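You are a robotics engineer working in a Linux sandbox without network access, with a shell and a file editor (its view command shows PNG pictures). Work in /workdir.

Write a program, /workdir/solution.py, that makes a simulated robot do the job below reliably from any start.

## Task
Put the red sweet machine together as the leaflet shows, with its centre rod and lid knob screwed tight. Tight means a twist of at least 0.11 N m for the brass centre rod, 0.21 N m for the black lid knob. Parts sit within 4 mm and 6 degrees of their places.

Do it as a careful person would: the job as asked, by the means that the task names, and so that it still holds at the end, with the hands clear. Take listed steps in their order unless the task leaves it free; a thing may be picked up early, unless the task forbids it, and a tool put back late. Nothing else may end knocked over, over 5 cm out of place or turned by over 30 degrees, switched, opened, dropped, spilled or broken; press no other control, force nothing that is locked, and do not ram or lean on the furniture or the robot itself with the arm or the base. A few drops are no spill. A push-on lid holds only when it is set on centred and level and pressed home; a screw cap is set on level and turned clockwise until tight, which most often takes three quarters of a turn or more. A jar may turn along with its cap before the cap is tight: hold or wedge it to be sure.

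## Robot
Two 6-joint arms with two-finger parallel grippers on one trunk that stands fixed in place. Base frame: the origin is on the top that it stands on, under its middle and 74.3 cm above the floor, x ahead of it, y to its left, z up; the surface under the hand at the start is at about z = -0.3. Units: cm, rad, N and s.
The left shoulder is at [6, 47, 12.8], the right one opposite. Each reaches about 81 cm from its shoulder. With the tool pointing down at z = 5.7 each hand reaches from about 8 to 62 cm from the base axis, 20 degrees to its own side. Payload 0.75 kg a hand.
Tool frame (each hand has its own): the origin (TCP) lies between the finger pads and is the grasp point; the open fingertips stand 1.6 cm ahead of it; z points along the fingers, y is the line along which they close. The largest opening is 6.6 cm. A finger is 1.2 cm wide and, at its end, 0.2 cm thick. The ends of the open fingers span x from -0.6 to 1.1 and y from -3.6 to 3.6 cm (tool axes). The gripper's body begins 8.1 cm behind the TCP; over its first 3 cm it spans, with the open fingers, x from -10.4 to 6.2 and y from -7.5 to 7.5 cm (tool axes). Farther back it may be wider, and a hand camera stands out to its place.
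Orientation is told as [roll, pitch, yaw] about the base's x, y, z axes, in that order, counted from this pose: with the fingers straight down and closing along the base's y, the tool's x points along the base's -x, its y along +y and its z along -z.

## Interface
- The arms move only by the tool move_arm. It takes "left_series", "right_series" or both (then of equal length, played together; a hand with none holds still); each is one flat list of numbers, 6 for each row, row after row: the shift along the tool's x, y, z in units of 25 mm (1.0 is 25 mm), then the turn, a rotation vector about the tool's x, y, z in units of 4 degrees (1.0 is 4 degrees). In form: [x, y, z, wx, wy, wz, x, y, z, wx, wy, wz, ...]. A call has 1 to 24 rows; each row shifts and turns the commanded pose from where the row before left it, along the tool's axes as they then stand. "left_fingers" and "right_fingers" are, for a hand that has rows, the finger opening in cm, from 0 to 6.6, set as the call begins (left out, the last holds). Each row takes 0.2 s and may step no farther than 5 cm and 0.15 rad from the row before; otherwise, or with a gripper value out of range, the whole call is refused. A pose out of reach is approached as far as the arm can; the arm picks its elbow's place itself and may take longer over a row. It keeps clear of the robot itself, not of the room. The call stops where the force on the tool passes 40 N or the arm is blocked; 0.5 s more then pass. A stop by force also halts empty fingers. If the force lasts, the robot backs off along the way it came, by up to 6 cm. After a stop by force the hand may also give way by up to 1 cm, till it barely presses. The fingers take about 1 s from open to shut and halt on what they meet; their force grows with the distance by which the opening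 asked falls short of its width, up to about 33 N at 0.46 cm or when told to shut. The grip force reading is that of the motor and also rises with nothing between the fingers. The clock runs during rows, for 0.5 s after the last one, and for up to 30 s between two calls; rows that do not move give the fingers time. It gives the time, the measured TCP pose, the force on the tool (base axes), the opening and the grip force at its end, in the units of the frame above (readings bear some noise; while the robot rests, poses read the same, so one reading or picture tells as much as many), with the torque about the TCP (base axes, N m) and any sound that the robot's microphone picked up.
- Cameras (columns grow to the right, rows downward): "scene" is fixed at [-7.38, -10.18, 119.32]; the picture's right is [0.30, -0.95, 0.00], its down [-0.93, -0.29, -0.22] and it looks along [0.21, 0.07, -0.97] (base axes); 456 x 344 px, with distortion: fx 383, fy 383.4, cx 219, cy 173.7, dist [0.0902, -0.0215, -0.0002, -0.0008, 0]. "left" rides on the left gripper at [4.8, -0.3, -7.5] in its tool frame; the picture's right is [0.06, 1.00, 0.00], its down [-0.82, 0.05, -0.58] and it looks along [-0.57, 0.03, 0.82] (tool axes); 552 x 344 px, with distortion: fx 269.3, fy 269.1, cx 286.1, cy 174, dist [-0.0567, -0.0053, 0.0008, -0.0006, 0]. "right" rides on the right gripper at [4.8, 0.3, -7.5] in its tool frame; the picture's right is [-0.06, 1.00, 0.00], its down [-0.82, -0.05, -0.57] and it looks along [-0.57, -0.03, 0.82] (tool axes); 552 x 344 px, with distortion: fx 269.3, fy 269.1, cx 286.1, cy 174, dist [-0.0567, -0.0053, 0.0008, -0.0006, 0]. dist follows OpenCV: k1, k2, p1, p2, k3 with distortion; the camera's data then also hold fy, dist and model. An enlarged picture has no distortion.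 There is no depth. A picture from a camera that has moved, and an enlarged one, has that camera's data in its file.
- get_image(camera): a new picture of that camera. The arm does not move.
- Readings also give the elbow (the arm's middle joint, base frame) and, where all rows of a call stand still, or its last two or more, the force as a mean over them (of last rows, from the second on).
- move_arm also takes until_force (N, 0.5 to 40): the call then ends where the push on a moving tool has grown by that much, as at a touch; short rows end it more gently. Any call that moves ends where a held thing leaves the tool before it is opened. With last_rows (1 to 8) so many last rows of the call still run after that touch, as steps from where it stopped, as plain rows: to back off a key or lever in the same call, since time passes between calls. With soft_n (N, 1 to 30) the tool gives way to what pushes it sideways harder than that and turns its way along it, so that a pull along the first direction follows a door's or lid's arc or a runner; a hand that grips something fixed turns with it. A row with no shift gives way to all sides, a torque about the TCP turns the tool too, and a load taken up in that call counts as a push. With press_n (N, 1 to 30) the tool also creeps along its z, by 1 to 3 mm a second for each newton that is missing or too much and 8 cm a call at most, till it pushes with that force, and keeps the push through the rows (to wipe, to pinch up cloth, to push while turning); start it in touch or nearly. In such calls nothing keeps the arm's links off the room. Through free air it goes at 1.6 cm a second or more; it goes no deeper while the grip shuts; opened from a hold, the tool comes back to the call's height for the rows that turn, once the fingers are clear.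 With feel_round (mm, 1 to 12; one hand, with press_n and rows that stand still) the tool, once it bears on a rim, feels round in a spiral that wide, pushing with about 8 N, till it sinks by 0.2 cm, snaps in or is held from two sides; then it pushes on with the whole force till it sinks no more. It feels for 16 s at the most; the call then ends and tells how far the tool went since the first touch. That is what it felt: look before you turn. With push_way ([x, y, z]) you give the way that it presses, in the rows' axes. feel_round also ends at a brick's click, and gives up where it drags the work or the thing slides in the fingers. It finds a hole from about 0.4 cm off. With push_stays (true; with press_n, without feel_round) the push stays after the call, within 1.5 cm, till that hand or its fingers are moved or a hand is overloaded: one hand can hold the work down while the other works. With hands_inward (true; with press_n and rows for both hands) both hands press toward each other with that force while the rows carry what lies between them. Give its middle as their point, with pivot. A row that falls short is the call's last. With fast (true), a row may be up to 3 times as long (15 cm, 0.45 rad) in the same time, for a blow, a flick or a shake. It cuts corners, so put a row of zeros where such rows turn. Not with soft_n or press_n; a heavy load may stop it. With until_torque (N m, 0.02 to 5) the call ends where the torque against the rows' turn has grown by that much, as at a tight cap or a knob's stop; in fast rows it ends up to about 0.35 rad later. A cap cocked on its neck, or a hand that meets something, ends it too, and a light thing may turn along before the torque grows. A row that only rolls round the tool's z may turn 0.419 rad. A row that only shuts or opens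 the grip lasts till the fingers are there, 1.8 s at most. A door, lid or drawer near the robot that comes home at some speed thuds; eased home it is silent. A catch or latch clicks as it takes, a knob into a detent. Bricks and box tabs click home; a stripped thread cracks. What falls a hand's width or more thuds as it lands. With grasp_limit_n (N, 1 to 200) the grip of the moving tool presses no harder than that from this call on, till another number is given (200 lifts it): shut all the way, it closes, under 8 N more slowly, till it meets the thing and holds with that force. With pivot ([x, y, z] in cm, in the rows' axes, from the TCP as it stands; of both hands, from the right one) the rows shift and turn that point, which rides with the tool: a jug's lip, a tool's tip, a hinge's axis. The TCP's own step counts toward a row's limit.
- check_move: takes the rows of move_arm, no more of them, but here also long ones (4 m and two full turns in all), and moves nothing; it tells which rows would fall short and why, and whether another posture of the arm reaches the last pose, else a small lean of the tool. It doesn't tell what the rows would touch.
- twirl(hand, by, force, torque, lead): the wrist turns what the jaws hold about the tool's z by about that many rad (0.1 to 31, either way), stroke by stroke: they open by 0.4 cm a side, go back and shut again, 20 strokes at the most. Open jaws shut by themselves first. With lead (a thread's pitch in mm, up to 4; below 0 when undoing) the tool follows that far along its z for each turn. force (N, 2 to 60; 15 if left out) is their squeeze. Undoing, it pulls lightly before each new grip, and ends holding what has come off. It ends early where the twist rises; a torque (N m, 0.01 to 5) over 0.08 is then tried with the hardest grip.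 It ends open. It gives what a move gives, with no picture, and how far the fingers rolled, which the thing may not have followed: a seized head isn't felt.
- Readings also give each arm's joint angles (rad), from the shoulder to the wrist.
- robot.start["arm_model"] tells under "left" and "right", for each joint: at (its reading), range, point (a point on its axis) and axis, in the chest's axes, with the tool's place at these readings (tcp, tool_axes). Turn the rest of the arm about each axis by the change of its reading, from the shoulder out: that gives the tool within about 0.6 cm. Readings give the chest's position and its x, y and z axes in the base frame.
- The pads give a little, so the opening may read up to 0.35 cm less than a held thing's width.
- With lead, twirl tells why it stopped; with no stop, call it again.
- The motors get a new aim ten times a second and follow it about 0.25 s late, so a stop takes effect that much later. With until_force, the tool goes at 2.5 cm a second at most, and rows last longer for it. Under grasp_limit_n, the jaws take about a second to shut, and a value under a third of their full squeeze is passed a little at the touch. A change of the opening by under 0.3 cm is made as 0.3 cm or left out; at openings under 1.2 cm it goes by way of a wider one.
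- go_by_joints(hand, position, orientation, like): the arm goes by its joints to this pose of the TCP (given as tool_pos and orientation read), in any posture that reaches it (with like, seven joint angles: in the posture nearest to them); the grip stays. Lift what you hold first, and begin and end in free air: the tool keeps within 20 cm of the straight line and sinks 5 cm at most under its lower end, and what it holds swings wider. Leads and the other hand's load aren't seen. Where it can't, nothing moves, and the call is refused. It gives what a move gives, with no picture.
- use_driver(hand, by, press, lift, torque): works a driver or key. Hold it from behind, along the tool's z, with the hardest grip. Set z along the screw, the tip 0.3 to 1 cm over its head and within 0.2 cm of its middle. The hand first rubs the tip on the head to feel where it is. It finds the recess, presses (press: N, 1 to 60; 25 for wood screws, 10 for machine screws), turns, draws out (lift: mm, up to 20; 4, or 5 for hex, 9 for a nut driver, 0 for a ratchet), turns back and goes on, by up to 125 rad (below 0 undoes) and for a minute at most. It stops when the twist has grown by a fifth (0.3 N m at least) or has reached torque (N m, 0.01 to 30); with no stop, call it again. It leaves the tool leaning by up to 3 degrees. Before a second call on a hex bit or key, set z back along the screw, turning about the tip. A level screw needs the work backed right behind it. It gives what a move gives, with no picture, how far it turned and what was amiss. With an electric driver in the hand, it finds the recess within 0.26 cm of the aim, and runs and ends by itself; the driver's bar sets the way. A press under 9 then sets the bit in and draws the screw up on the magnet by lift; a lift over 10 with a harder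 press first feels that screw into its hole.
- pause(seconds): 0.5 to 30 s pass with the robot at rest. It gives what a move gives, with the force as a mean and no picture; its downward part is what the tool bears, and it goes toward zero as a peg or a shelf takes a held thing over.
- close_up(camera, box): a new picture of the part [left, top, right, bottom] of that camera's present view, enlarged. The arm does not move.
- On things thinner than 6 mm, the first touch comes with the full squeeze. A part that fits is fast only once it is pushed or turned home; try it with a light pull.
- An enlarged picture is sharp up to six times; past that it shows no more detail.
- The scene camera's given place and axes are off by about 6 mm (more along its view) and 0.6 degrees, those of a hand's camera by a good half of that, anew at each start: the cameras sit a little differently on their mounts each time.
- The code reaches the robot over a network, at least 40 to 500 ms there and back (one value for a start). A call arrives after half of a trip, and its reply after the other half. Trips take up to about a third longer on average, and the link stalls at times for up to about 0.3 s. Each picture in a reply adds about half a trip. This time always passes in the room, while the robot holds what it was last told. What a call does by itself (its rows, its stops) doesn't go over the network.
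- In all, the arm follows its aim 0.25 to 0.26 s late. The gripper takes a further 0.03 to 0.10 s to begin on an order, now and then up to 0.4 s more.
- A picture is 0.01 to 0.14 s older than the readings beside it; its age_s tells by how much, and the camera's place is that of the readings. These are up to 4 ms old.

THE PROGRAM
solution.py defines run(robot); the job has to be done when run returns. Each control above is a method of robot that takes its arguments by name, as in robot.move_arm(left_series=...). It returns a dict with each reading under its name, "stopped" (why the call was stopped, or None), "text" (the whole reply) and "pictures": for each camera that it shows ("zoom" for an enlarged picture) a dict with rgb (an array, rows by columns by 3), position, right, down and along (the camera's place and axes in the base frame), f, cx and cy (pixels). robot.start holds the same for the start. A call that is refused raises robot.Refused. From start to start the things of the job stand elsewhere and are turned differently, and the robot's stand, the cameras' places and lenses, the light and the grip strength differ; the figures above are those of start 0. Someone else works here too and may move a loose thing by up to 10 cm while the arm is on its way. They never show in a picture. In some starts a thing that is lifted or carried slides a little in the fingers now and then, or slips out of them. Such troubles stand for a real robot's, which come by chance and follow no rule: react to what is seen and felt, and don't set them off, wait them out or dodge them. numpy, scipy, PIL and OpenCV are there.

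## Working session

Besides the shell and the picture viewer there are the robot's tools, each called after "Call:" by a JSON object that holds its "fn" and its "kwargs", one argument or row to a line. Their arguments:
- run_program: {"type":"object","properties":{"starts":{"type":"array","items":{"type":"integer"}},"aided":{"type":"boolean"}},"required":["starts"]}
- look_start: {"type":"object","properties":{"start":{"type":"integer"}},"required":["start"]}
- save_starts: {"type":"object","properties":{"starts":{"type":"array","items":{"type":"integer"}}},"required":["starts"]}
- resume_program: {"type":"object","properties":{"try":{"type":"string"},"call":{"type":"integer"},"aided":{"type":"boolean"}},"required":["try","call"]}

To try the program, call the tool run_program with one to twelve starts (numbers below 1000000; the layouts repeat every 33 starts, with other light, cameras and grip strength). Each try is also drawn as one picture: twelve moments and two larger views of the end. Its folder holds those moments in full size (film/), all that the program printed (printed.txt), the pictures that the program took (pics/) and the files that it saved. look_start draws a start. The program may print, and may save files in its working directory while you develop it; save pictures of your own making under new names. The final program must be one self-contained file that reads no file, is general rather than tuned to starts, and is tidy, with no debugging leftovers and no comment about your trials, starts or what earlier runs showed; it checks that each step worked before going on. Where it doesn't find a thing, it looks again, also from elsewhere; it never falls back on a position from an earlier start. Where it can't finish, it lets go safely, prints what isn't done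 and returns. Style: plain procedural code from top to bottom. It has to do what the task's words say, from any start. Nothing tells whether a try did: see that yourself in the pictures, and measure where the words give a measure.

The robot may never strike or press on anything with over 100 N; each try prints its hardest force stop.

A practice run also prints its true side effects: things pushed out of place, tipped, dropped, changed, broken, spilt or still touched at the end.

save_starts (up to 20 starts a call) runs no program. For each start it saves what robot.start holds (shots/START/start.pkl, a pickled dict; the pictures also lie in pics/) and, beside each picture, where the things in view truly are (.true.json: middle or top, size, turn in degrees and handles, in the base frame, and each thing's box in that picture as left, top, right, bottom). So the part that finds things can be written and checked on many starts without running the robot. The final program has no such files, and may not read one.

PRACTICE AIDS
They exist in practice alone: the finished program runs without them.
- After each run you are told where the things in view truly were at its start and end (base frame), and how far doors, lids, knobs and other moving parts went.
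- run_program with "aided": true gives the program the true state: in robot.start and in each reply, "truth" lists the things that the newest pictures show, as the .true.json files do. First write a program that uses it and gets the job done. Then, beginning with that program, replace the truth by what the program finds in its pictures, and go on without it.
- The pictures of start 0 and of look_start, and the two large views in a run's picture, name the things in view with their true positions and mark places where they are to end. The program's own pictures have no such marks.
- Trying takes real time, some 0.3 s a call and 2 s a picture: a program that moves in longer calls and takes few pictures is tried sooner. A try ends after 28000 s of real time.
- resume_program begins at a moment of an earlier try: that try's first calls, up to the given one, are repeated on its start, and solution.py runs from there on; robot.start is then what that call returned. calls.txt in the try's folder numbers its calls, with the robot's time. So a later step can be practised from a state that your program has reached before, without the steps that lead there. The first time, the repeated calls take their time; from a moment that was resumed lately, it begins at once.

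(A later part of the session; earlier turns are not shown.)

```bash
cd /workdir/dev
cat > s1_geom.py <<'E'
"""Assemble the sweet machine in the order of its leaflet.

Lengths are in cm and poses are 4 x 4 matrices. The world frame is the base frame with z = 0 on the table.
"""
import cv2
import numpy as np
from scipy.optimize import least_squares
from scipy.spatial.transform import Rotation

HANDS = ("left", "right")
OTHER = {"left": "right", "right": "left"}
ARM = {}  # per hand: joint readings, joint command, opening, calibration and what it holds
THING = {}  # per thing: its kind and its pose


# ---------------------------------------------------------------- poses

def rot(vector):
    return cv2.Rodrigues(np.asarray(vector, float))[0]


def rotvec(R):
    return Rotation.from_matrix(R[:3, :3]).as_rotvec()


def frame(p=(0, 0, 0), R=np.eye(3)):
    T = np.eye(4)
    T[:3, :3], T[:3, 3] = R, p
    return T


def shift(x=0.0, y=0.0, z=0.0):
    return frame((x, y, z))


def turn(x=0.0, y=0.0, z=0.0):
    return frame(R=rot((x, y, z)))


def twist(six):
    return frame(six[:3], rot(six[3:6]))


def inv(T):
    return frame(-T[:3, :3].T @ T[:3, 3], T[:3, :3].T)


def apply(T, points):
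    return np.asarray(points, float) @ T[:3, :3].T + T[:3, 3]


def unit(v):
    return v / np.maximum(np.linalg.norm(v, axis=-1, keepdims=True), 1e-9)


def between(A, B, share):
    return frame(A[:3, 3] + share * (B[:3, 3] - A[:3, 3]), A[:3, :3] @ rot(share * rotvec(inv(A) @ B)))


def apart(A, B):
    """Distance and angle between two poses."""
    return np.linalg.norm(A[:3, 3] - B[:3, 3]), np.linalg.norm(rotvec(inv(A) @ B))


def yaw_of(T):
    return np.arctan2(T[1, 0], T[0, 0])


def circle(count):
    return np.arange(count) * 2 * np.pi / count


# ---------------------------------------------------------------- arms

DOWN = frame(R=np.diag([-1.0, 1.0, -1.0]))
UPPER_ARM, FOREARM, WRIST, ELBOW_BEND = 30.585, 30.0, 19.97, 0.196
FINGERTIP, OPEN = 1.6, 6.6
SHOULDER = {"left": shift(6, 47, 12.8), "right": shift(6, -47, 12.8)}
MIRROR = {"left": np.array([-1, 1, 1, -1, 1, -1]), "right": np.ones(6)}
LOWEST = np.array([-2.2, -1.6, 0.30, -2.6, 0.12, -2.9])
HIGHEST = np.array([2.2, 1.10, 2.90, 2.6, 2.08, 2.9])


def chain(q):
    """Tool pose, joint points and joint axes, seen from the shoulder."""
    waist = rot((0, 0, q[0]))
    elbow = waist @ (np.sin(q[1] + ELBOW_BEND), 0, np.cos(q[1] + ELBOW_BEND)) * UPPER_ARM
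    forearm = waist @ rot((0, q[1] + q[2], 0))
    wrist = elbow + forearm[:, 2] * FOREARM
    rolled = forearm @ rot((0, 0, q[3]))
    R = rolled @ rot((0, q[4], 0)) @ rot((0, 0, q[5]))
    points = np.array([(0, 0, 0), (0, 0, 0), elbow, wrist, wrist, wrist])
    axes = np.array([(0, 0, 1), waist[:, 1], waist[:, 1], forearm[:, 2], rolled[:, 1], R[:, 2]])
    return frame(wrist + R[:, 2] * WRIST, R), points, axes


def jacobian(q):
    T, points, axes = chain(q)
    return np.vstack([np.cross(axes, T[:3, 3] - points).T, axes.T])


def set_calibration(hand, values):
    """values: six joint offsets, the error of the camera's mount and the error of the shoulder's place."""
    arm = ARM[hand]
    arm.update(calibration=values, offset=values[:6], eye=arm["mount"] @ twist(values[6:12]),
               base=SHOULDER[hand] @ twist(values[12:]))


def tool(hand, q=None):
    """Where the tool truly is at these joint readings."""
    arm = ARM[hand]
    return arm["base"] @ chain((arm["q"] if q is None else q) + arm["offset"])[0]


def joints(hand, T):
    """The joint readings that put the tool at T, or None if it is out of reach."""
    T = inv(ARM[hand]["base"]) @ T
    wrist = T[:3, 3] - T[:3, 2] * WRIST
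    cosine = (wrist @ wrist - UPPER_ARM ** 2 - FOREARM ** 2) / (2 * UPPER_ARM * FOREARM)
    if abs(cosine) >= 1:
        return None
    bend = np.arccos(cosine)
    lean = np.arctan2(np.hypot(*wrist[:2]), wrist[2]) - np.arctan2(FOREARM * np.sin(bend), UPPER_ARM + FOREARM * cosine)
    waist = np.arctan2(wrist[1], wrist[0])
    M = (rot((0, 0, waist)) @ rot((0, lean + bend, 0))).T @ T[:3, :3]
    q = [waist, lean - ELBOW_BEND, bend + ELBOW_BEND, np.arctan2(M[1, 2], M[0, 2]),
         np.arccos(np.clip(M[2, 2], -1, 1)), np.arctan2(M[2, 1], -M[2, 0])]
    return q - ARM[hand]["offset"]


def reach(hand, T, spare=0.0):
    """Like joints, but only within the joints' ranges."""
    q = joints(hand, T)
    return q if q is not None and (q > LOWEST + spare).all() and (q < HIGHEST - spare).all() else None


# ---------------------------------------------------------------- shapes

def box(half_x, half_y, bottom, top, x=0.0, y=0.0):
    return (x, y, (bottom + top) / 2, half_x, half_y, (top - bottom) / 2, 0)


def cylinder(radius, bottom, top, x=0.0, y=0.0):
    return (x, y, (bottom + top) / 2, radius, radius, (top - bottom) / 2, 1)


# Each shape stands on its origin. The body's origin is under its spindle, and its front faces -y.
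DECK, WELL, SPINDLE_TOP, SOCKET = 10.6, 8.8, 13.7, 5.2
POST_LENGTH, PANE_HEIGHT = 12.8, 10.9
CORNERS = [(1, 1), (-1, 1), (-1, -1), (1, -1)]
SHAPE = {
    "body": [box(7.8, 9.5, 0, 1.2, y=-1.7), box(6.7, 6.7, 1.2, WELL), cylinder(0.36, WELL, SPINDLE_TOP),
             box(6.7, 1.4, WELL, DECK, y=5.3), box(6.7, 1.4, WELL, DECK, y=-5.3),
             box(1.4, 6.7, WELL, DECK, x=5.3), box(1.4, 6.7, WELL, DECK, x=-5.3),
             box(0.28, 0.6, 4.7, 9.45, 3.33, -7.3), box(0.28, 0.6, 4.7, 9.45, -3.33, -7.3),
             box(3.0, 2.0, 1.2, 3.0, y=-8.8)],
    "coin plate": [box(2.95, 0.29, 0, 5.5), box(1.1, 0.9, 1.4, 3.6, y=-1.2), box(2.1, 0.4, 2.1, 3.0, y=-2.5)],
    "wheel": [cylinder(3.75, 0, 0.9), cylinder(1.25, 0.9, 2.4)],
    "stirrer": [cylinder(1.18, 0, 1.4), box(3.18, 0.17, 0, 0.5), box(0.17, 3.18, 0, 0.5)],
    "rod": [cylinder(1.08, 0, 1.5), cylinder(0.68, 1.5, 5.5), cylinder(0.98, 5.5, 8.3), cylinder(0.36, 8.3, 12)],
    "post": [box(0.8, 0.8, 0, POST_LENGTH)],
    "pane": [box(4.75, 0.15, 0, PANE_HEIGHT)],
    "lid": [box(6.6, 6.6, 0.6, 1.2), cylinder(1.75, 1.2, 2.8), box(4.2, 4.2, 0, 0.6)],
    "knob": [cylinder(1.56, 0, 1.8)],
    "post rack": [box(6, 10, 0, 2)],
    "pane rack": [box(6.2, 10, 0, 2.6)],
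    "leaflet": [box(21, 1.25, 0, 3.3 * (i + 1), y=2.4 * i - 8.4) for i in range(8)],
    "room": [cylinder(6.2, 0, 8, -3), cylinder(3.5, 0, 90, -3), box(5, 100, 0, 100, 80)]
            + [cylinder(8, 0, 12, 6, y) for y in (-47, 47)] + [box(17, 11, 0, 1.5, 0, y) for y in (-47, 47)],
}
SHAPE = {kind: np.array(solids, float) for kind, solids in SHAPE.items()}


def pose_of(name):
    for hand, arm in ARM.items():
        if arm["held"] == name:
            return tool(hand) @ arm["grip"]
    return THING[name]["pose"]


def middle_of(kind):
    solids = SHAPE[kind]
    return ((solids[:, :3] - solids[:, 3:6]).min(0) + (solids[:, :3] + solids[:, 3:6]).max(0)) / 2


def distance_to(kind, T, points):
    """Signed distance from each point to a shape at pose T."""
    solids = SHAPE[kind]
    local = apply(inv(T), points)[:, None] - solids[:, :3]
    out = np.abs(local) - solids[:, 3:6]
    is_round = solids[:, 6] > 0
    out[:, is_round, 0] = np.hypot(local[:, is_round, 0], local[:, is_round, 1]) - solids[is_round, 3]
    out[:, is_round, 1] = -99
    return (np.linalg.norm(np.maximum(out, 0), axis=2) + np.minimum(out.max(2), 0)).min(1)


def skin_of(kind, pitch=1.3):
    """Points spread over the surface of a shape."""
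    points = []
    for solid in SHAPE[kind]:
        axes = [np.linspace(-1, 1, int(2 * half / pitch) + 2) for half in solid[3:6]]
        grid = np.stack(np.meshgrid(*axes), -1).reshape(-1, 3)
        grid = grid[np.abs(grid).max(1) == 1]
        if solid[6]:
            grid[:, :2] = unit(grid[:, :2]) * np.abs(grid[:, :2]).max(1, keepdims=True)
        points.append(solid[:3] + grid * solid[3:6])
    return np.vstack(points)


SKIN = {kind: skin_of(kind) for kind in SHAPE if kind not in ("room", "leaflet")}


def finger_section(depth):
    """Half width, inner face and outer face of a shut finger, that far behind its tip."""
    return 0.6 + 2.1 * min(depth / 6.6, 1), 0.08 * depth, 0.2 + 2.45 * min(depth / 5.6, 1)


def gripper_balls():
    """Balls that fill the shut gripper: x, y, z, radius, and the side to which each moves on opening."""
    balls = [(4.8, 0, -7.7, 1.4, 0), (3, 0, -8.4, 0.9, 0), (-9.5, 0, -11.6, 2.9, 0), (-6, 0, -12.6, 2.3, 0),
             (-1, 0, -12.5, 3.8, 0), (-0.5, 0, -16.5, 4.2, 0), (0, 0, -20, 4.2, 0)]
    balls += [(x, y, -8.6, 1.8, 0) for x in (-1.3, 1.0) for y in np.linspace(-6.4, 6.4, 8)]
    for depth in (0.12, 0.6, 1.2, 1.9, 2.7, 3.6, 4.6, 5.8, 7.2):
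        half, inner, outer = finger_section(depth)
        radius = (outer - inner) / 2
        balls += [(x * (half - 0.8 * radius), side * (inner + radius), FINGERTIP - depth, radius, side)
                  for x in (-1, -0.33, 0.33, 1) for side in (-1, 1)]
    return np.array(balls)


GRIPPER = gripper_balls()


def hand_balls(T, width):
    centres = GRIPPER[:, :3] + np.outer(GRIPPER[:, 4], (0, width / 2, 0))
    return apply(T, centres), GRIPPER[:, 3]


def arm_balls(hand, q=None, width=None):
    arm = ARM[hand]
    T, points, _ = chain((arm["q"] if q is None else q) + arm["offset"])
    centres, radii = hand_balls(arm["base"] @ T, arm["width"] if width is None else width)
    shares = np.linspace(0, 1, 8)[:, None]
    links = np.vstack([points[2] * shares[4:], points[2] + (points[3] - points[2]) * shares[1:7]])
    return np.vstack([centres, apply(arm["base"], links)]), np.r_[radii, 4.5, 5, 5.5, 5.5, 5, 4, 3.5, 3.5, 3.5, 3.5]


def free_space(points, ignore=()):
    """Distance from each point to the table and to what stands on it."""
    held = [arm["held"] for arm in ARM.values()]
    nearest = points[:, 2]
    for name, thing in THING.items():
        if thing["pose"] is not None and name not in ignore and name not in held:
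            nearest = np.minimum(nearest, distance_to(thing["kind"], thing["pose"], points))
    return nearest


def load_points(hand, q=None):
    arm = ARM[hand]
    return apply(tool(hand, q) @ arm["grip"], SKIN[THING[arm["held"]]["kind"]]) if arm["held"] else np.zeros((0, 3))


def with_load(hand, q=None, width=None):
    centres, radii = arm_balls(hand, q, width)
    load = load_points(hand, q)
    return np.vstack([centres, load]), np.r_[radii, np.full(len(load), 0.3)]


def gap_between(first, second):
    squares = (first[0] ** 2).sum(1)[:, None] + (second[0] ** 2).sum(1) - 2 * first[0] @ second[0].T
    return (np.sqrt(np.maximum(squares, 0)) - first[1][:, None] - second[1]).min()


def clearance(hand, q, width=None):
    """Smallest gap between the arm with its load and everything else."""
    centres, radii = with_load(hand, q, width)
    return min((free_space(centres) - radii).min(), gap_between((centres, radii), with_load(OTHER[hand])) - 1)


E
cat > s2_plan.py <<'E'
# ---------------------------------------------------------------- where the parts go, and how they are held

POST_TOP = WELL + POST_LENGTH
ROD_FOOT = 12.65

# Per kind: the height of its foot when home, how far above that it first meets its seat,
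# the number of turns at which it looks alike, and how far short of home the fingers may let it go.
SEAT = {
    "coin plate": (5.05, 4.4, 1, 1.8),
    "wheel": (WELL, SPINDLE_TOP - WELL, 3, 0),
    "stirrer": (WELL + 2.4, SPINDLE_TOP - WELL - 2.4, 4, 0),
    "rod": (ROD_FOOT, SPINDLE_TOP - ROD_FOOT, 24, 0),
    "post": (WELL, DECK - WELL, 4, 0),
    "pane": (DECK, POST_TOP - DECK, 2, 1.0),
    "lid": (POST_TOP - 0.6, ROD_FOOT + 12 - POST_TOP + 0.6, 4, 0),
    "knob": (POST_TOP + 2.2, ROD_FOOT + 12 - POST_TOP - 2.2, 24, 0),
}
HOVER = 1.0


def places(kind):
    """The poses, in the body's frame, that parts of this kind have in the finished machine."""
    height = SEAT[kind][0]
    if kind == "post":
        return [shift(x * SOCKET, y * SOCKET, height) for x, y in CORNERS]
    if kind == "pane":
        return [turn(z=angle) @ shift(0, SOCKET, height) for angle in circle(4)]
    return [shift(0, -7.1 if kind == "coin plate" else 0, height)]


def pinch(point, yaw, tilt, width, cost):
    """A grasp whose fingers bear on the point, a little behind their tips. Its pose is the tool's, seen from the part."""
    pose = frame(point) @ turn(z=yaw) @ turn(y=-np.radians(tilt)) @ DOWN @ shift(z=0.6 - FINGERTIP)
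    return dict(pose=pose, width=width, opening=min(width + 1.8, OPEN), tilt=tilt, cost=cost + (tilt / 40) ** 2)


def grasps_of(kind):
    tilts = (0, 8, -8, 16, -16, 25, -25, 35, -35, 45, -45, 55)
    steep = tilts + (-55, 65, -65, 78, -78, 90, -90)
    if kind == "coin plate":
        return [pinch((0, 0, 4.7), yaw + np.pi / 2, tilt, 5.9, 0) for yaw in circle(2) for tilt in tilts]
    if kind == "post":
        return [pinch((0, 0, z), yaw, tilt, 1.6, abs(z - 9.5) / 5) for z in (8, 9.5, 11.3) for yaw in circle(4) for tilt in steep]
    if kind == "pane":
        return [pinch((x, 0, z), yaw, tilt, 0.3, abs(z - 8.6) / 5 + abs(x) / 5) for x in (0, -2, 2) for z in (7, 8.6, 9.8)
                for yaw in circle(2) for tilt in steep]
    if kind == "rod":
        return [pinch((0, 0, 6.5), yaw, tilt, 1.96, 0) for yaw in circle(24) for tilt in steep]
    height, width = {"wheel": (1.75, 2.5), "stirrer": (0.85, 2.36), "lid": (2.05, 3.5), "knob": (0.9, 3.1)}[kind]
    return [pinch((0, 0, height + min(abs(tilt), 35) / 150), yaw, tilt, width, 0) for yaw in circle(24) for tilt in tilts]


def fits_hand(kind, grasp):
    """Whether nothing but the pads touches the part."""
    centres, radii = hand_balls(grasp["pose"], grasp["width"] + 0.3)
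    gaps = distance_to(kind, np.eye(4), centres) - radii
    return gaps.min() > 0.08 and gaps[GRIPPER[:, 4] == 0].min() > 0.5


GRASPS = {kind: [grasp for grasp in grasps_of(kind) if fits_hand(kind, grasp)] for kind in SEAT}


def strain(hand, poses):
    """A cost for running through these tool poses in one posture: infinite if the arm can't."""
    cost, before = 0, None
    for T in poses:
        q = reach(hand, T, 0.02)
        if q is None or (before is not None and np.abs(q - before).max() > 1.2):
            return np.inf
        cost = max(cost, 4 * max(0, 0.65 - q[2]) + 4 * max(0, 0.5 - q[4]) + 3 * max(0, q[4] - 1.95))
        before = q
    return cost


def squeeze(hand, poses, width, name, least=0.25):
    """A cost for the lack of room around the hand at these tool poses: infinite if it would touch."""
    gap = np.inf
    for T in poses:
        centres, radii = arm_balls(hand, joints(hand, T), width)
        gaps = free_space(centres, (name,)) - radii
        gaps += np.where(radii < 0.3, 0.6 * (gaps >= centres[:, 2] - radii), -0.3 * (radii > 1.3))
        if gaps.min() < least or (centres[:, 2] - radii).min() < 0.1:
            return np.inf
        gap = min(gap, gaps.min())
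    return 2 * max(0, 0.8 - gap)


def lift_of(kind):
    return {"pane": 4.0, "post": 3.5}.get(kind, 3.0)


def back_off(kind, grasp):
    """How far the tool draws back along its axis till the fingertips are well clear of the part."""
    points = apply(inv(grasp["pose"]), SKIN[kind])
    return FINGERTIP + 2.0 - points[np.abs(points[:, 0]) < 2.2, 2].min()


def pick_poses(kind, T, grasp):
    at = T @ grasp["pose"]
    away = grasp["away"]
    return [at, at @ shift(z=-away / 2), at @ shift(z=-away), shift(z=lift_of(kind)) @ at]


def place_poses(kind, T, grasp):
    _, entry, _, short = SEAT[kind]
    at = T @ grasp["pose"]
    low = shift(z=short) @ at
    top = max(entry, DECK - T[2, 3]) + HOVER
    return [shift(z=top) @ at, shift(z=(top + short) / 2) @ at, at, low, low @ shift(z=1.2 - grasp["away"])]


for kind_, grasps_ in GRASPS.items():
    for grasp_ in grasps_:
        grasp_["away"] = back_off(kind_, grasp_)


def ways_to_pick(name, T):
    kind = THING[name]["kind"]
    ways = [(strain(hand, pick_poses(kind, T, grasp)), hand, i) for hand in HANDS for i, grasp in enumerate(GRASPS[kind])]
    return {(hand, i): cost for cost, hand, i in ways if cost < np.inf}


def pick_room(name, T, hand, grasp):
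    return squeeze(hand, pick_poses(THING[name]["kind"], T, grasp), grasp["opening"], name)


def ways_to_place(kind, place):
    """(cost, hand, grasp index, goal in the body's frame) for every way within reach, the best first."""
    ways, known = [], {}
    for angle in circle(SEAT[kind][2]):
        goal = place @ turn(z=angle)
        T = THING["body"]["pose"] @ goal
        for hand in HANDS:
            for i, grasp in enumerate(GRASPS[kind]):
                key = (hand, tuple(np.round(T @ grasp["pose"], 2).ravel()))
                if key not in known:
                    known[key] = strain(hand, place_poses(kind, T, grasp)) + grasp["cost"]
                if known[key] < np.inf:
                    ways.append((known[key], hand, i, goal))
    return sorted(ways, key=lambda way: way[0])


def place_room(name, goal, hand, grasp):
    poses = place_poses(THING[name]["kind"], THING["body"]["pose"] @ goal, grasp)
    return squeeze(hand, [poses[i] for i in (3, 4, 1, 0)], min(grasp["width"] + 0.8, OPEN), name, 0.1)


def cheapest(options, extra_cost):
    """The option with the least sum of its own cost (its first item) and a slow, non-negative extra cost."""
    best, least = None, np.inf
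    for option in sorted(options, key=lambda option: option[0]):
        if option[0] >= least - 0.15:
            break
        cost = option[0] + extra_cost(*option[1:])
        if cost < least:
            best, least = (cost,) + tuple(option[1:]), cost
    return best


def plan_direct(name, T, ways):
    """The best (cost, hand, grasp index, goal) that takes the part from T to its place in one grasp."""
    grasps = GRASPS[THING[name]["kind"]]
    picks, rooms = ways_to_pick(name, T), {}

    def room(hand, i, goal):
        if (hand, i) not in rooms:
            rooms[hand, i] = pick_room(name, T, hand, grasps[i])
        return rooms[hand, i] + place_room(name, goal, hand, grasps[i]) if rooms[hand, i] < np.inf else np.inf

    return cheapest([(cost + picks[hand, i], hand, i, goal) for cost, hand, i, goal in ways if (hand, i) in picks], room)


E
cat > truth.py <<'E'
KINDS={'body':'body','coin':'coin plate','wheel':'wheel','stirrer':'stirrer','rod':'rod','corner post':'post','window':'pane','red lid':'lid','knob':'knob','post rack':'post rack','pane rack':'pane rack','leaflet':'leaflet'}
def true_poses(things,z0):
    out={}
    for t in things:
        k=[v for s,v in KINDS.items() if s in t['name']][0]; c=np.array(t['centre'])-[0,0,z0]
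        T=frame(c)@turn(z=np.radians(t['yaw']))
        if k=='coin plate': T=T@turn(x=np.radians(t['tilt']))@shift(y=1.31)
        if k=='body': T=T@shift(y=1.7)
        out.setdefault(k,[]).append(T@shift(z=-t['size'][2]/2))
    return out
def load_truth(things,z0):
    THING['room']=dict(kind='room',pose=np.eye(4))
    for k,Ts in true_poses(things,z0).items():
        for i,T in enumerate(Ts): THING[k+(' %d'%(i+1) if k in('post','pane') else '')]=dict(kind=k,pose=T)
E
cat > p1.py <<'E'
import json,time,sys
for f in ('s1_geom','s2_plan','truth'): exec(open(f+'.py').read())
print({k:len(v) for k,v in GRASPS.items()})
for s in range(33):
    th=max((json.load(open('../shots/%d/pics/000_%s.true.json'%(s,c)))['things'] for c in ('scene','left','right')),key=len)
    z0=th[0]['foot_top_z'][0]; THING.clear(); load_truth(th,z0); t0=time.time(); o=[]
    for h in HANDS:
        ARM[h]=dict(q=np.array([0,-.5,1.6,0,1.9,0]),width=6.6,held=None,mount=np.eye(4)); c=np.zeros(18); c[14]=-z0; set_calibration(h,c)
    for k in SEAT:
        left=[n for n in THING if THING[n]['kind']==k]; o.append('|'+k[:2])
        for pl in places(k):
            if not left: break
            ways=ways_to_place(k,pl); ps=[(plan_direct(n,THING[n]['pose'],ways),n) for n in left]; ps=[p for p in ps if p[0]]
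            if ps: p,n=min(ps,key=lambda p:p[0][0]); o.append('%s%d(%.1f)'%(p[1][0],GRASPS[k][p[2]]['tilt'],p[0]))
            else:
                n=left[0]; p=cheapest(ways,lambda h,i,g:place_room(n,g,h,GRASPS[k][i])); o.append('XX'+('%s%d'%(p[1][0],GRASPS[k][p[2]]['tilt']) if p else '!!'))
            THING[n]['pose']=THING['body']['pose']@pl; left.remove(n)
    print(s,' '.join(o),'%.0fs'%(time.time()-t0),flush=True)
E
timeout 570 python3 p1.py
```

```text
{'coin plate': 24, 'wheel': 288, 'stirrer': 64, 'rod': 456, 'post': 228, 'pane': 334, 'lid': 288, 'knob': 288}
0 |co r-16(1.3) |wh r0(0.0) |st l8(0.7) |ro r-8(0.0) |po r0(0.0) r0(0.0) r16(0.2) r0(0.0) |pa XXr-8 l35(0.8) l25(0.8) l25(0.4) |li r-8(0.0) |kn r-8(0.8) 10s
1 |co l-45(2.3) |wh l0(0.0) |st l0(0.6) |ro l16(0.2) |po l35(0.9) r-35(0.8) r-45(1.9) XXl0 |pa l0(0.0) l16(0.2) l16(0.2) l0(0.0) |li r55(1.9) |kn l0(0.8) 10s
2 |co r-16(1.3) |wh l0(0.0) |st l0(0.6) |ro r-16(0.2) |po r-8(0.0) r35(1.1) r16(0.2) r0(0.0) |pa l16(0.2) l8(0.0) l8(0.0) l-45(4.4) |li r16(0.3) |kn r16(0.9) 6s
3 |co r8(1.1) |wh r0(0.0) |st r-35(1.4) |ro |po r0(0.0) r0(0.0) r0(0.0) r0(0.0) |pa r25(0.5) r-35(0.8) r-35(0.8) r-45(1.5) |li r0(0.0) |kn r0(0.8) 13s
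4 |co l0(0.9) |wh l0(0.0) |st l0(0.6) |ro r-25(0.4) |po r-16(0.2) r-45(2.3) r35(1.1) r-8(0.0) |pa l25(0.4) l8(0.0) l-8(0.0) l-35(0.8) |li r-35(0.8) |kn l-8(0.8) 8s
5 |co r-35(1.9) |wh r0(0.0) |st l0(0.6) |ro r0(0.0) |po r0(0.0) r0(0.0) r-8(0.1) r0(0.0) |pa XXr-8 l16(0.2) l8(0.3) l16(0.2) |li r-8(0.0) |kn r0(0.8) 11s
6 |co l45(3.2) |wh l0(0.0) |st l8(0.9) |ro r-25(0.4) |po l16(0.2) l16(0.3) l25(0.6) r-8(0.0) |pa l16(0.3) l8(0.0) l-8(0.0) l-35(0.9) |li r-35(0.8) |kn l0(0.8) 8s
7 |co r45(2.3) |wh r8(0.0) |st l-16(0.8) |ro r0(0.0) |po r0(0.0) r0(0.0) r0(0.0) r0(0.0) |pa l45(1.5) r45(1.5) l35(0.8) XXr0 |li r0(0.0) |kn r0(0.8) 12s
8 |co XXl8 |wh l0(0.0) |st XXl0 |ro l8(0.0) |po r-25(0.4) l45(2.1) r35(1.7) r-16(0.2) |pa l25(0.8) l8(0.0) l-8(0.0) l35(0.8) |li r35(0.8) |kn r35(1.5) 4s
9 |co l8(0.8) |wh l0(0.0) |st l0(0.6) |ro r-8(0.0) |po r0(0.0) r-25(0.8) r16(0.2) r0(0.0) |pa l25(0.8) l16(0.2) l-16(0.2) XXr-16 |li r-16(0.2) |kn r-16(0.9) 5s
10 |co l8(0.8) |wh l0(0.0) |st l0(0.6) |ro l8(0.0) |po r0(0.0) r0(0.0) r16(0.2) r16(0.2) |pa XXr16 l8(0.0) l0(0.0) l8(0.0) |li r8(0.1) |kn r-8(0.8) 8s
11 |co r8(0.9) |wh l8(0.0) |st l0(0.6) |ro r16(0.2) |po r-16(0.2) r35(1.1) r-25(0.8) r0(0.0) |pa l25(0.8) l16(0.2) l-16(0.2) l-45(2.3) |li r-25(0.4) |kn l8(0.8) 6s
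12 |co l8(0.8) |wh l0(0.0) |st l0(0.6) |ro l8(0.0) |po r-25(0.4) l55(1.9) r45(2.4) r16(0.2) |pa l8(0.0) l0(0.0) l0(0.0) l-8(0.0) |li r45(1.3) |kn r45(2.2) 4s
13 |co l-45(2.9) |wh l0(0.0) |st l-16(0.8) |ro l16(0.2) |po l8(0.0) l8(0.0) l25(0.4) r0(0.0) |pa l8(0.0) l0(0.0) l0(0.0) l16(0.4) |li r-25(0.4) |kn l0(0.8) 13s
14 |co XXl-8 |wh l0(0.1) |st l0(0.6) |ro r-25(0.4) |po r-25(0.4) l35(1.1) r35(1.1) r-8(0.0) |pa l25(0.5) l8(0.1) l-16(0.2) l-45(2.1) |li r-35(0.8) |kn l8(0.8) 7s
15 |co l-35(1.9) |wh l0(0.0) |st l0(0.6) |ro l0(0.0) |po l16(0.4) l35(0.8) l25(1.3) r-16(0.2) |pa l16(0.2) l0(0.0) l-8(0.0) l-25(0.4) |li r35(1.0) |kn l35(1.5) 4s
16 |co XXl-8 |wh l0(0.0) |st |ro l25(0.4) |po l16(0.2) l16(0.2) l35(0.8) r-16(0.2) |pa l16(0.2) l8(0.0) l-8(0.0) l35(0.8) |li r45(1.3) |kn l-35(1.5) 3s
17 |co XXl8 |wh l0(0.0) |st l8(0.7) |ro r-16(0.2) |po r-8(0.0) r35(1.1) r16(0.4) r0(0.0) |pa l25(0.4) l8(0.1) l-16(0.2) l-45(2.5) |li r-25(0.4) |kn r-25(1.2) 4s
18 |co r0(0.9) |wh l0(0.0) |st r0(0.6) |ro r8(0.0) |po r8(0.0) r0(0.0) r0(0.0) r16(0.2) |pa l16(0.2) XXr-8 l16(0.2) l0(0.2) |li r-8(0.0) |kn r-8(0.8) 4s
19 |co XXl8 |wh l0(0.0) |st l0(0.6) |ro l8(0.0) |po l35(0.8) r16(0.2) r16(0.2) r-45(2.3) |pa l0(0.0) l-8(0.0) l0(0.0) l0(0.0) |li r35(0.8) |kn r-35(1.5) 4s
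20 |co r-25(1.6) |wh l0(0.0) |st l0(0.6) |ro r16(0.2) |po r-8(0.0) r35(1.1) r16(0.2) r0(0.0) |pa l25(0.4) l8(0.1) l-16(0.2) l55(3.1) |li r16(0.2) |kn l16(0.9) 5s
21 |co r-8(1.7) |wh l0(0.0) |st l0(0.6) |ro r16(0.2) |po r0(0.0) r25(0.8) r25(0.8) r0(0.0) |pa l25(0.4) l8(0.0) |li r25(0.4) |kn r-25(1.2) 4s
22 |co l0(0.9) |wh l0(0.0) |st l0(0.6) |ro r8(0.0) |po r25(0.8) r0(0.0) r0(0.0) r8(0.0) |pa l-8(0.0) l-16(0.2) l35(1.6) l8(0.0) |li r8(0.0) |kn r-8(0.8) 8s
23 |co r25(1.6) |wh l0(0.0) |st l0(0.6) |ro r-16(0.2) |po r-8(0.0) r-25(1.1) r16(0.2) r0(0.0) |pa l25(0.4) l8(0.0) l-8(0.0) l-45(1.7) |li r16(0.2) |kn r-16(0.9) 5s
24 |co r8(0.8) |wh l0(0.0) |st l-16(0.8) |ro r8(0.0) |po r8(0.0) r0(0.0) r0(0.0) r8(0.0) |pa l-16(0.2) XXr-8 l25(0.4) l16(0.2) |li r0(0.0) |kn l-16(0.9) 8s
25 |co r8(0.8) |wh l0(0.0) |st l0(0.6) |ro l8(0.0) |po l35(0.8) r16(0.2) r0(0.0) r8(0.0) |pa l8(0.0) l8(0.0) l-55(2.9) l16(0.2) |li r16(0.2) |kn l8(0.8) 10s
26 |co l-16(2.2) |wh l0(0.0) |st l0(0.6) |ro l16(0.2) |po r8(0.0) l25(0.4) r25(0.8) r0(0.0) |pa l25(0.4) l8(0.0) l-8(0.0) l35(0.9) |li r-25(0.4) |kn r25(1.2) 4s
27 |co r8(1.1) |wh l8(0.0) |st l0(0.6) |ro r-16(0.2) |po r-8(0.0) l35(0.8) r16(0.2) r0(0.0) |pa l35(0.8) l25(0.4) l-25(0.4) XXr-25 |li r-25(0.4) |kn r16(1.0) 6s
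28 |co r-25(3.0) |wh l0(0.0) |st r8(0.7) |ro r-16(0.2) |po r8(0.0) r35(1.1) r16(0.6) r0(0.0) |pa l8(0.0) l0(0.0) l8(0.0) l-35(1.2) |li r-25(0.4) |kn r-25(1.2) 5s
29 |co XXl8 |wh l0(0.0) |st l0(0.6) |ro l16(0.2) |po r-16(0.2) r-45(2.3) r35(1.1) r-8(0.0) |pa l25(0.4) l8(0.0) l-8(0.0) l-45(1.5) |li r25(0.7) |kn r-25(1.3) 4s
30 |co r8(0.8) |wh l8(0.0) |st l8(0.7) |ro r16(0.2) |po r-8(0.0) r35(1.1) r16(0.2) r0(0.0) |pa l35(1.0) l25(0.5) l-25(0.4) XXr-25 |li r16(0.2) |kn r16(0.9) 5s
31 |co r-8(0.8) |wh l0(0.0) |st l0(0.6) |ro l8(0.0) |po r-16(0.4) l45(1.3) r-25(1.1) r-8(0.0) |pa l8(0.0) l0(0.0) l8(0.0) l-25(0.8) |li r25(0.7) |kn r25(1.2) 4s
32 |co XXl8 |wh |st l0(0.0) |ro l16(0.2) |po l8(0.0) l25(0.4) l25(0.4) r-8(0.0) |pa l8(0.0) l0(0.0) l0(0.0) l-16(0.2) |li r-35(0.8) |kn l-16(0.9) 5s
```

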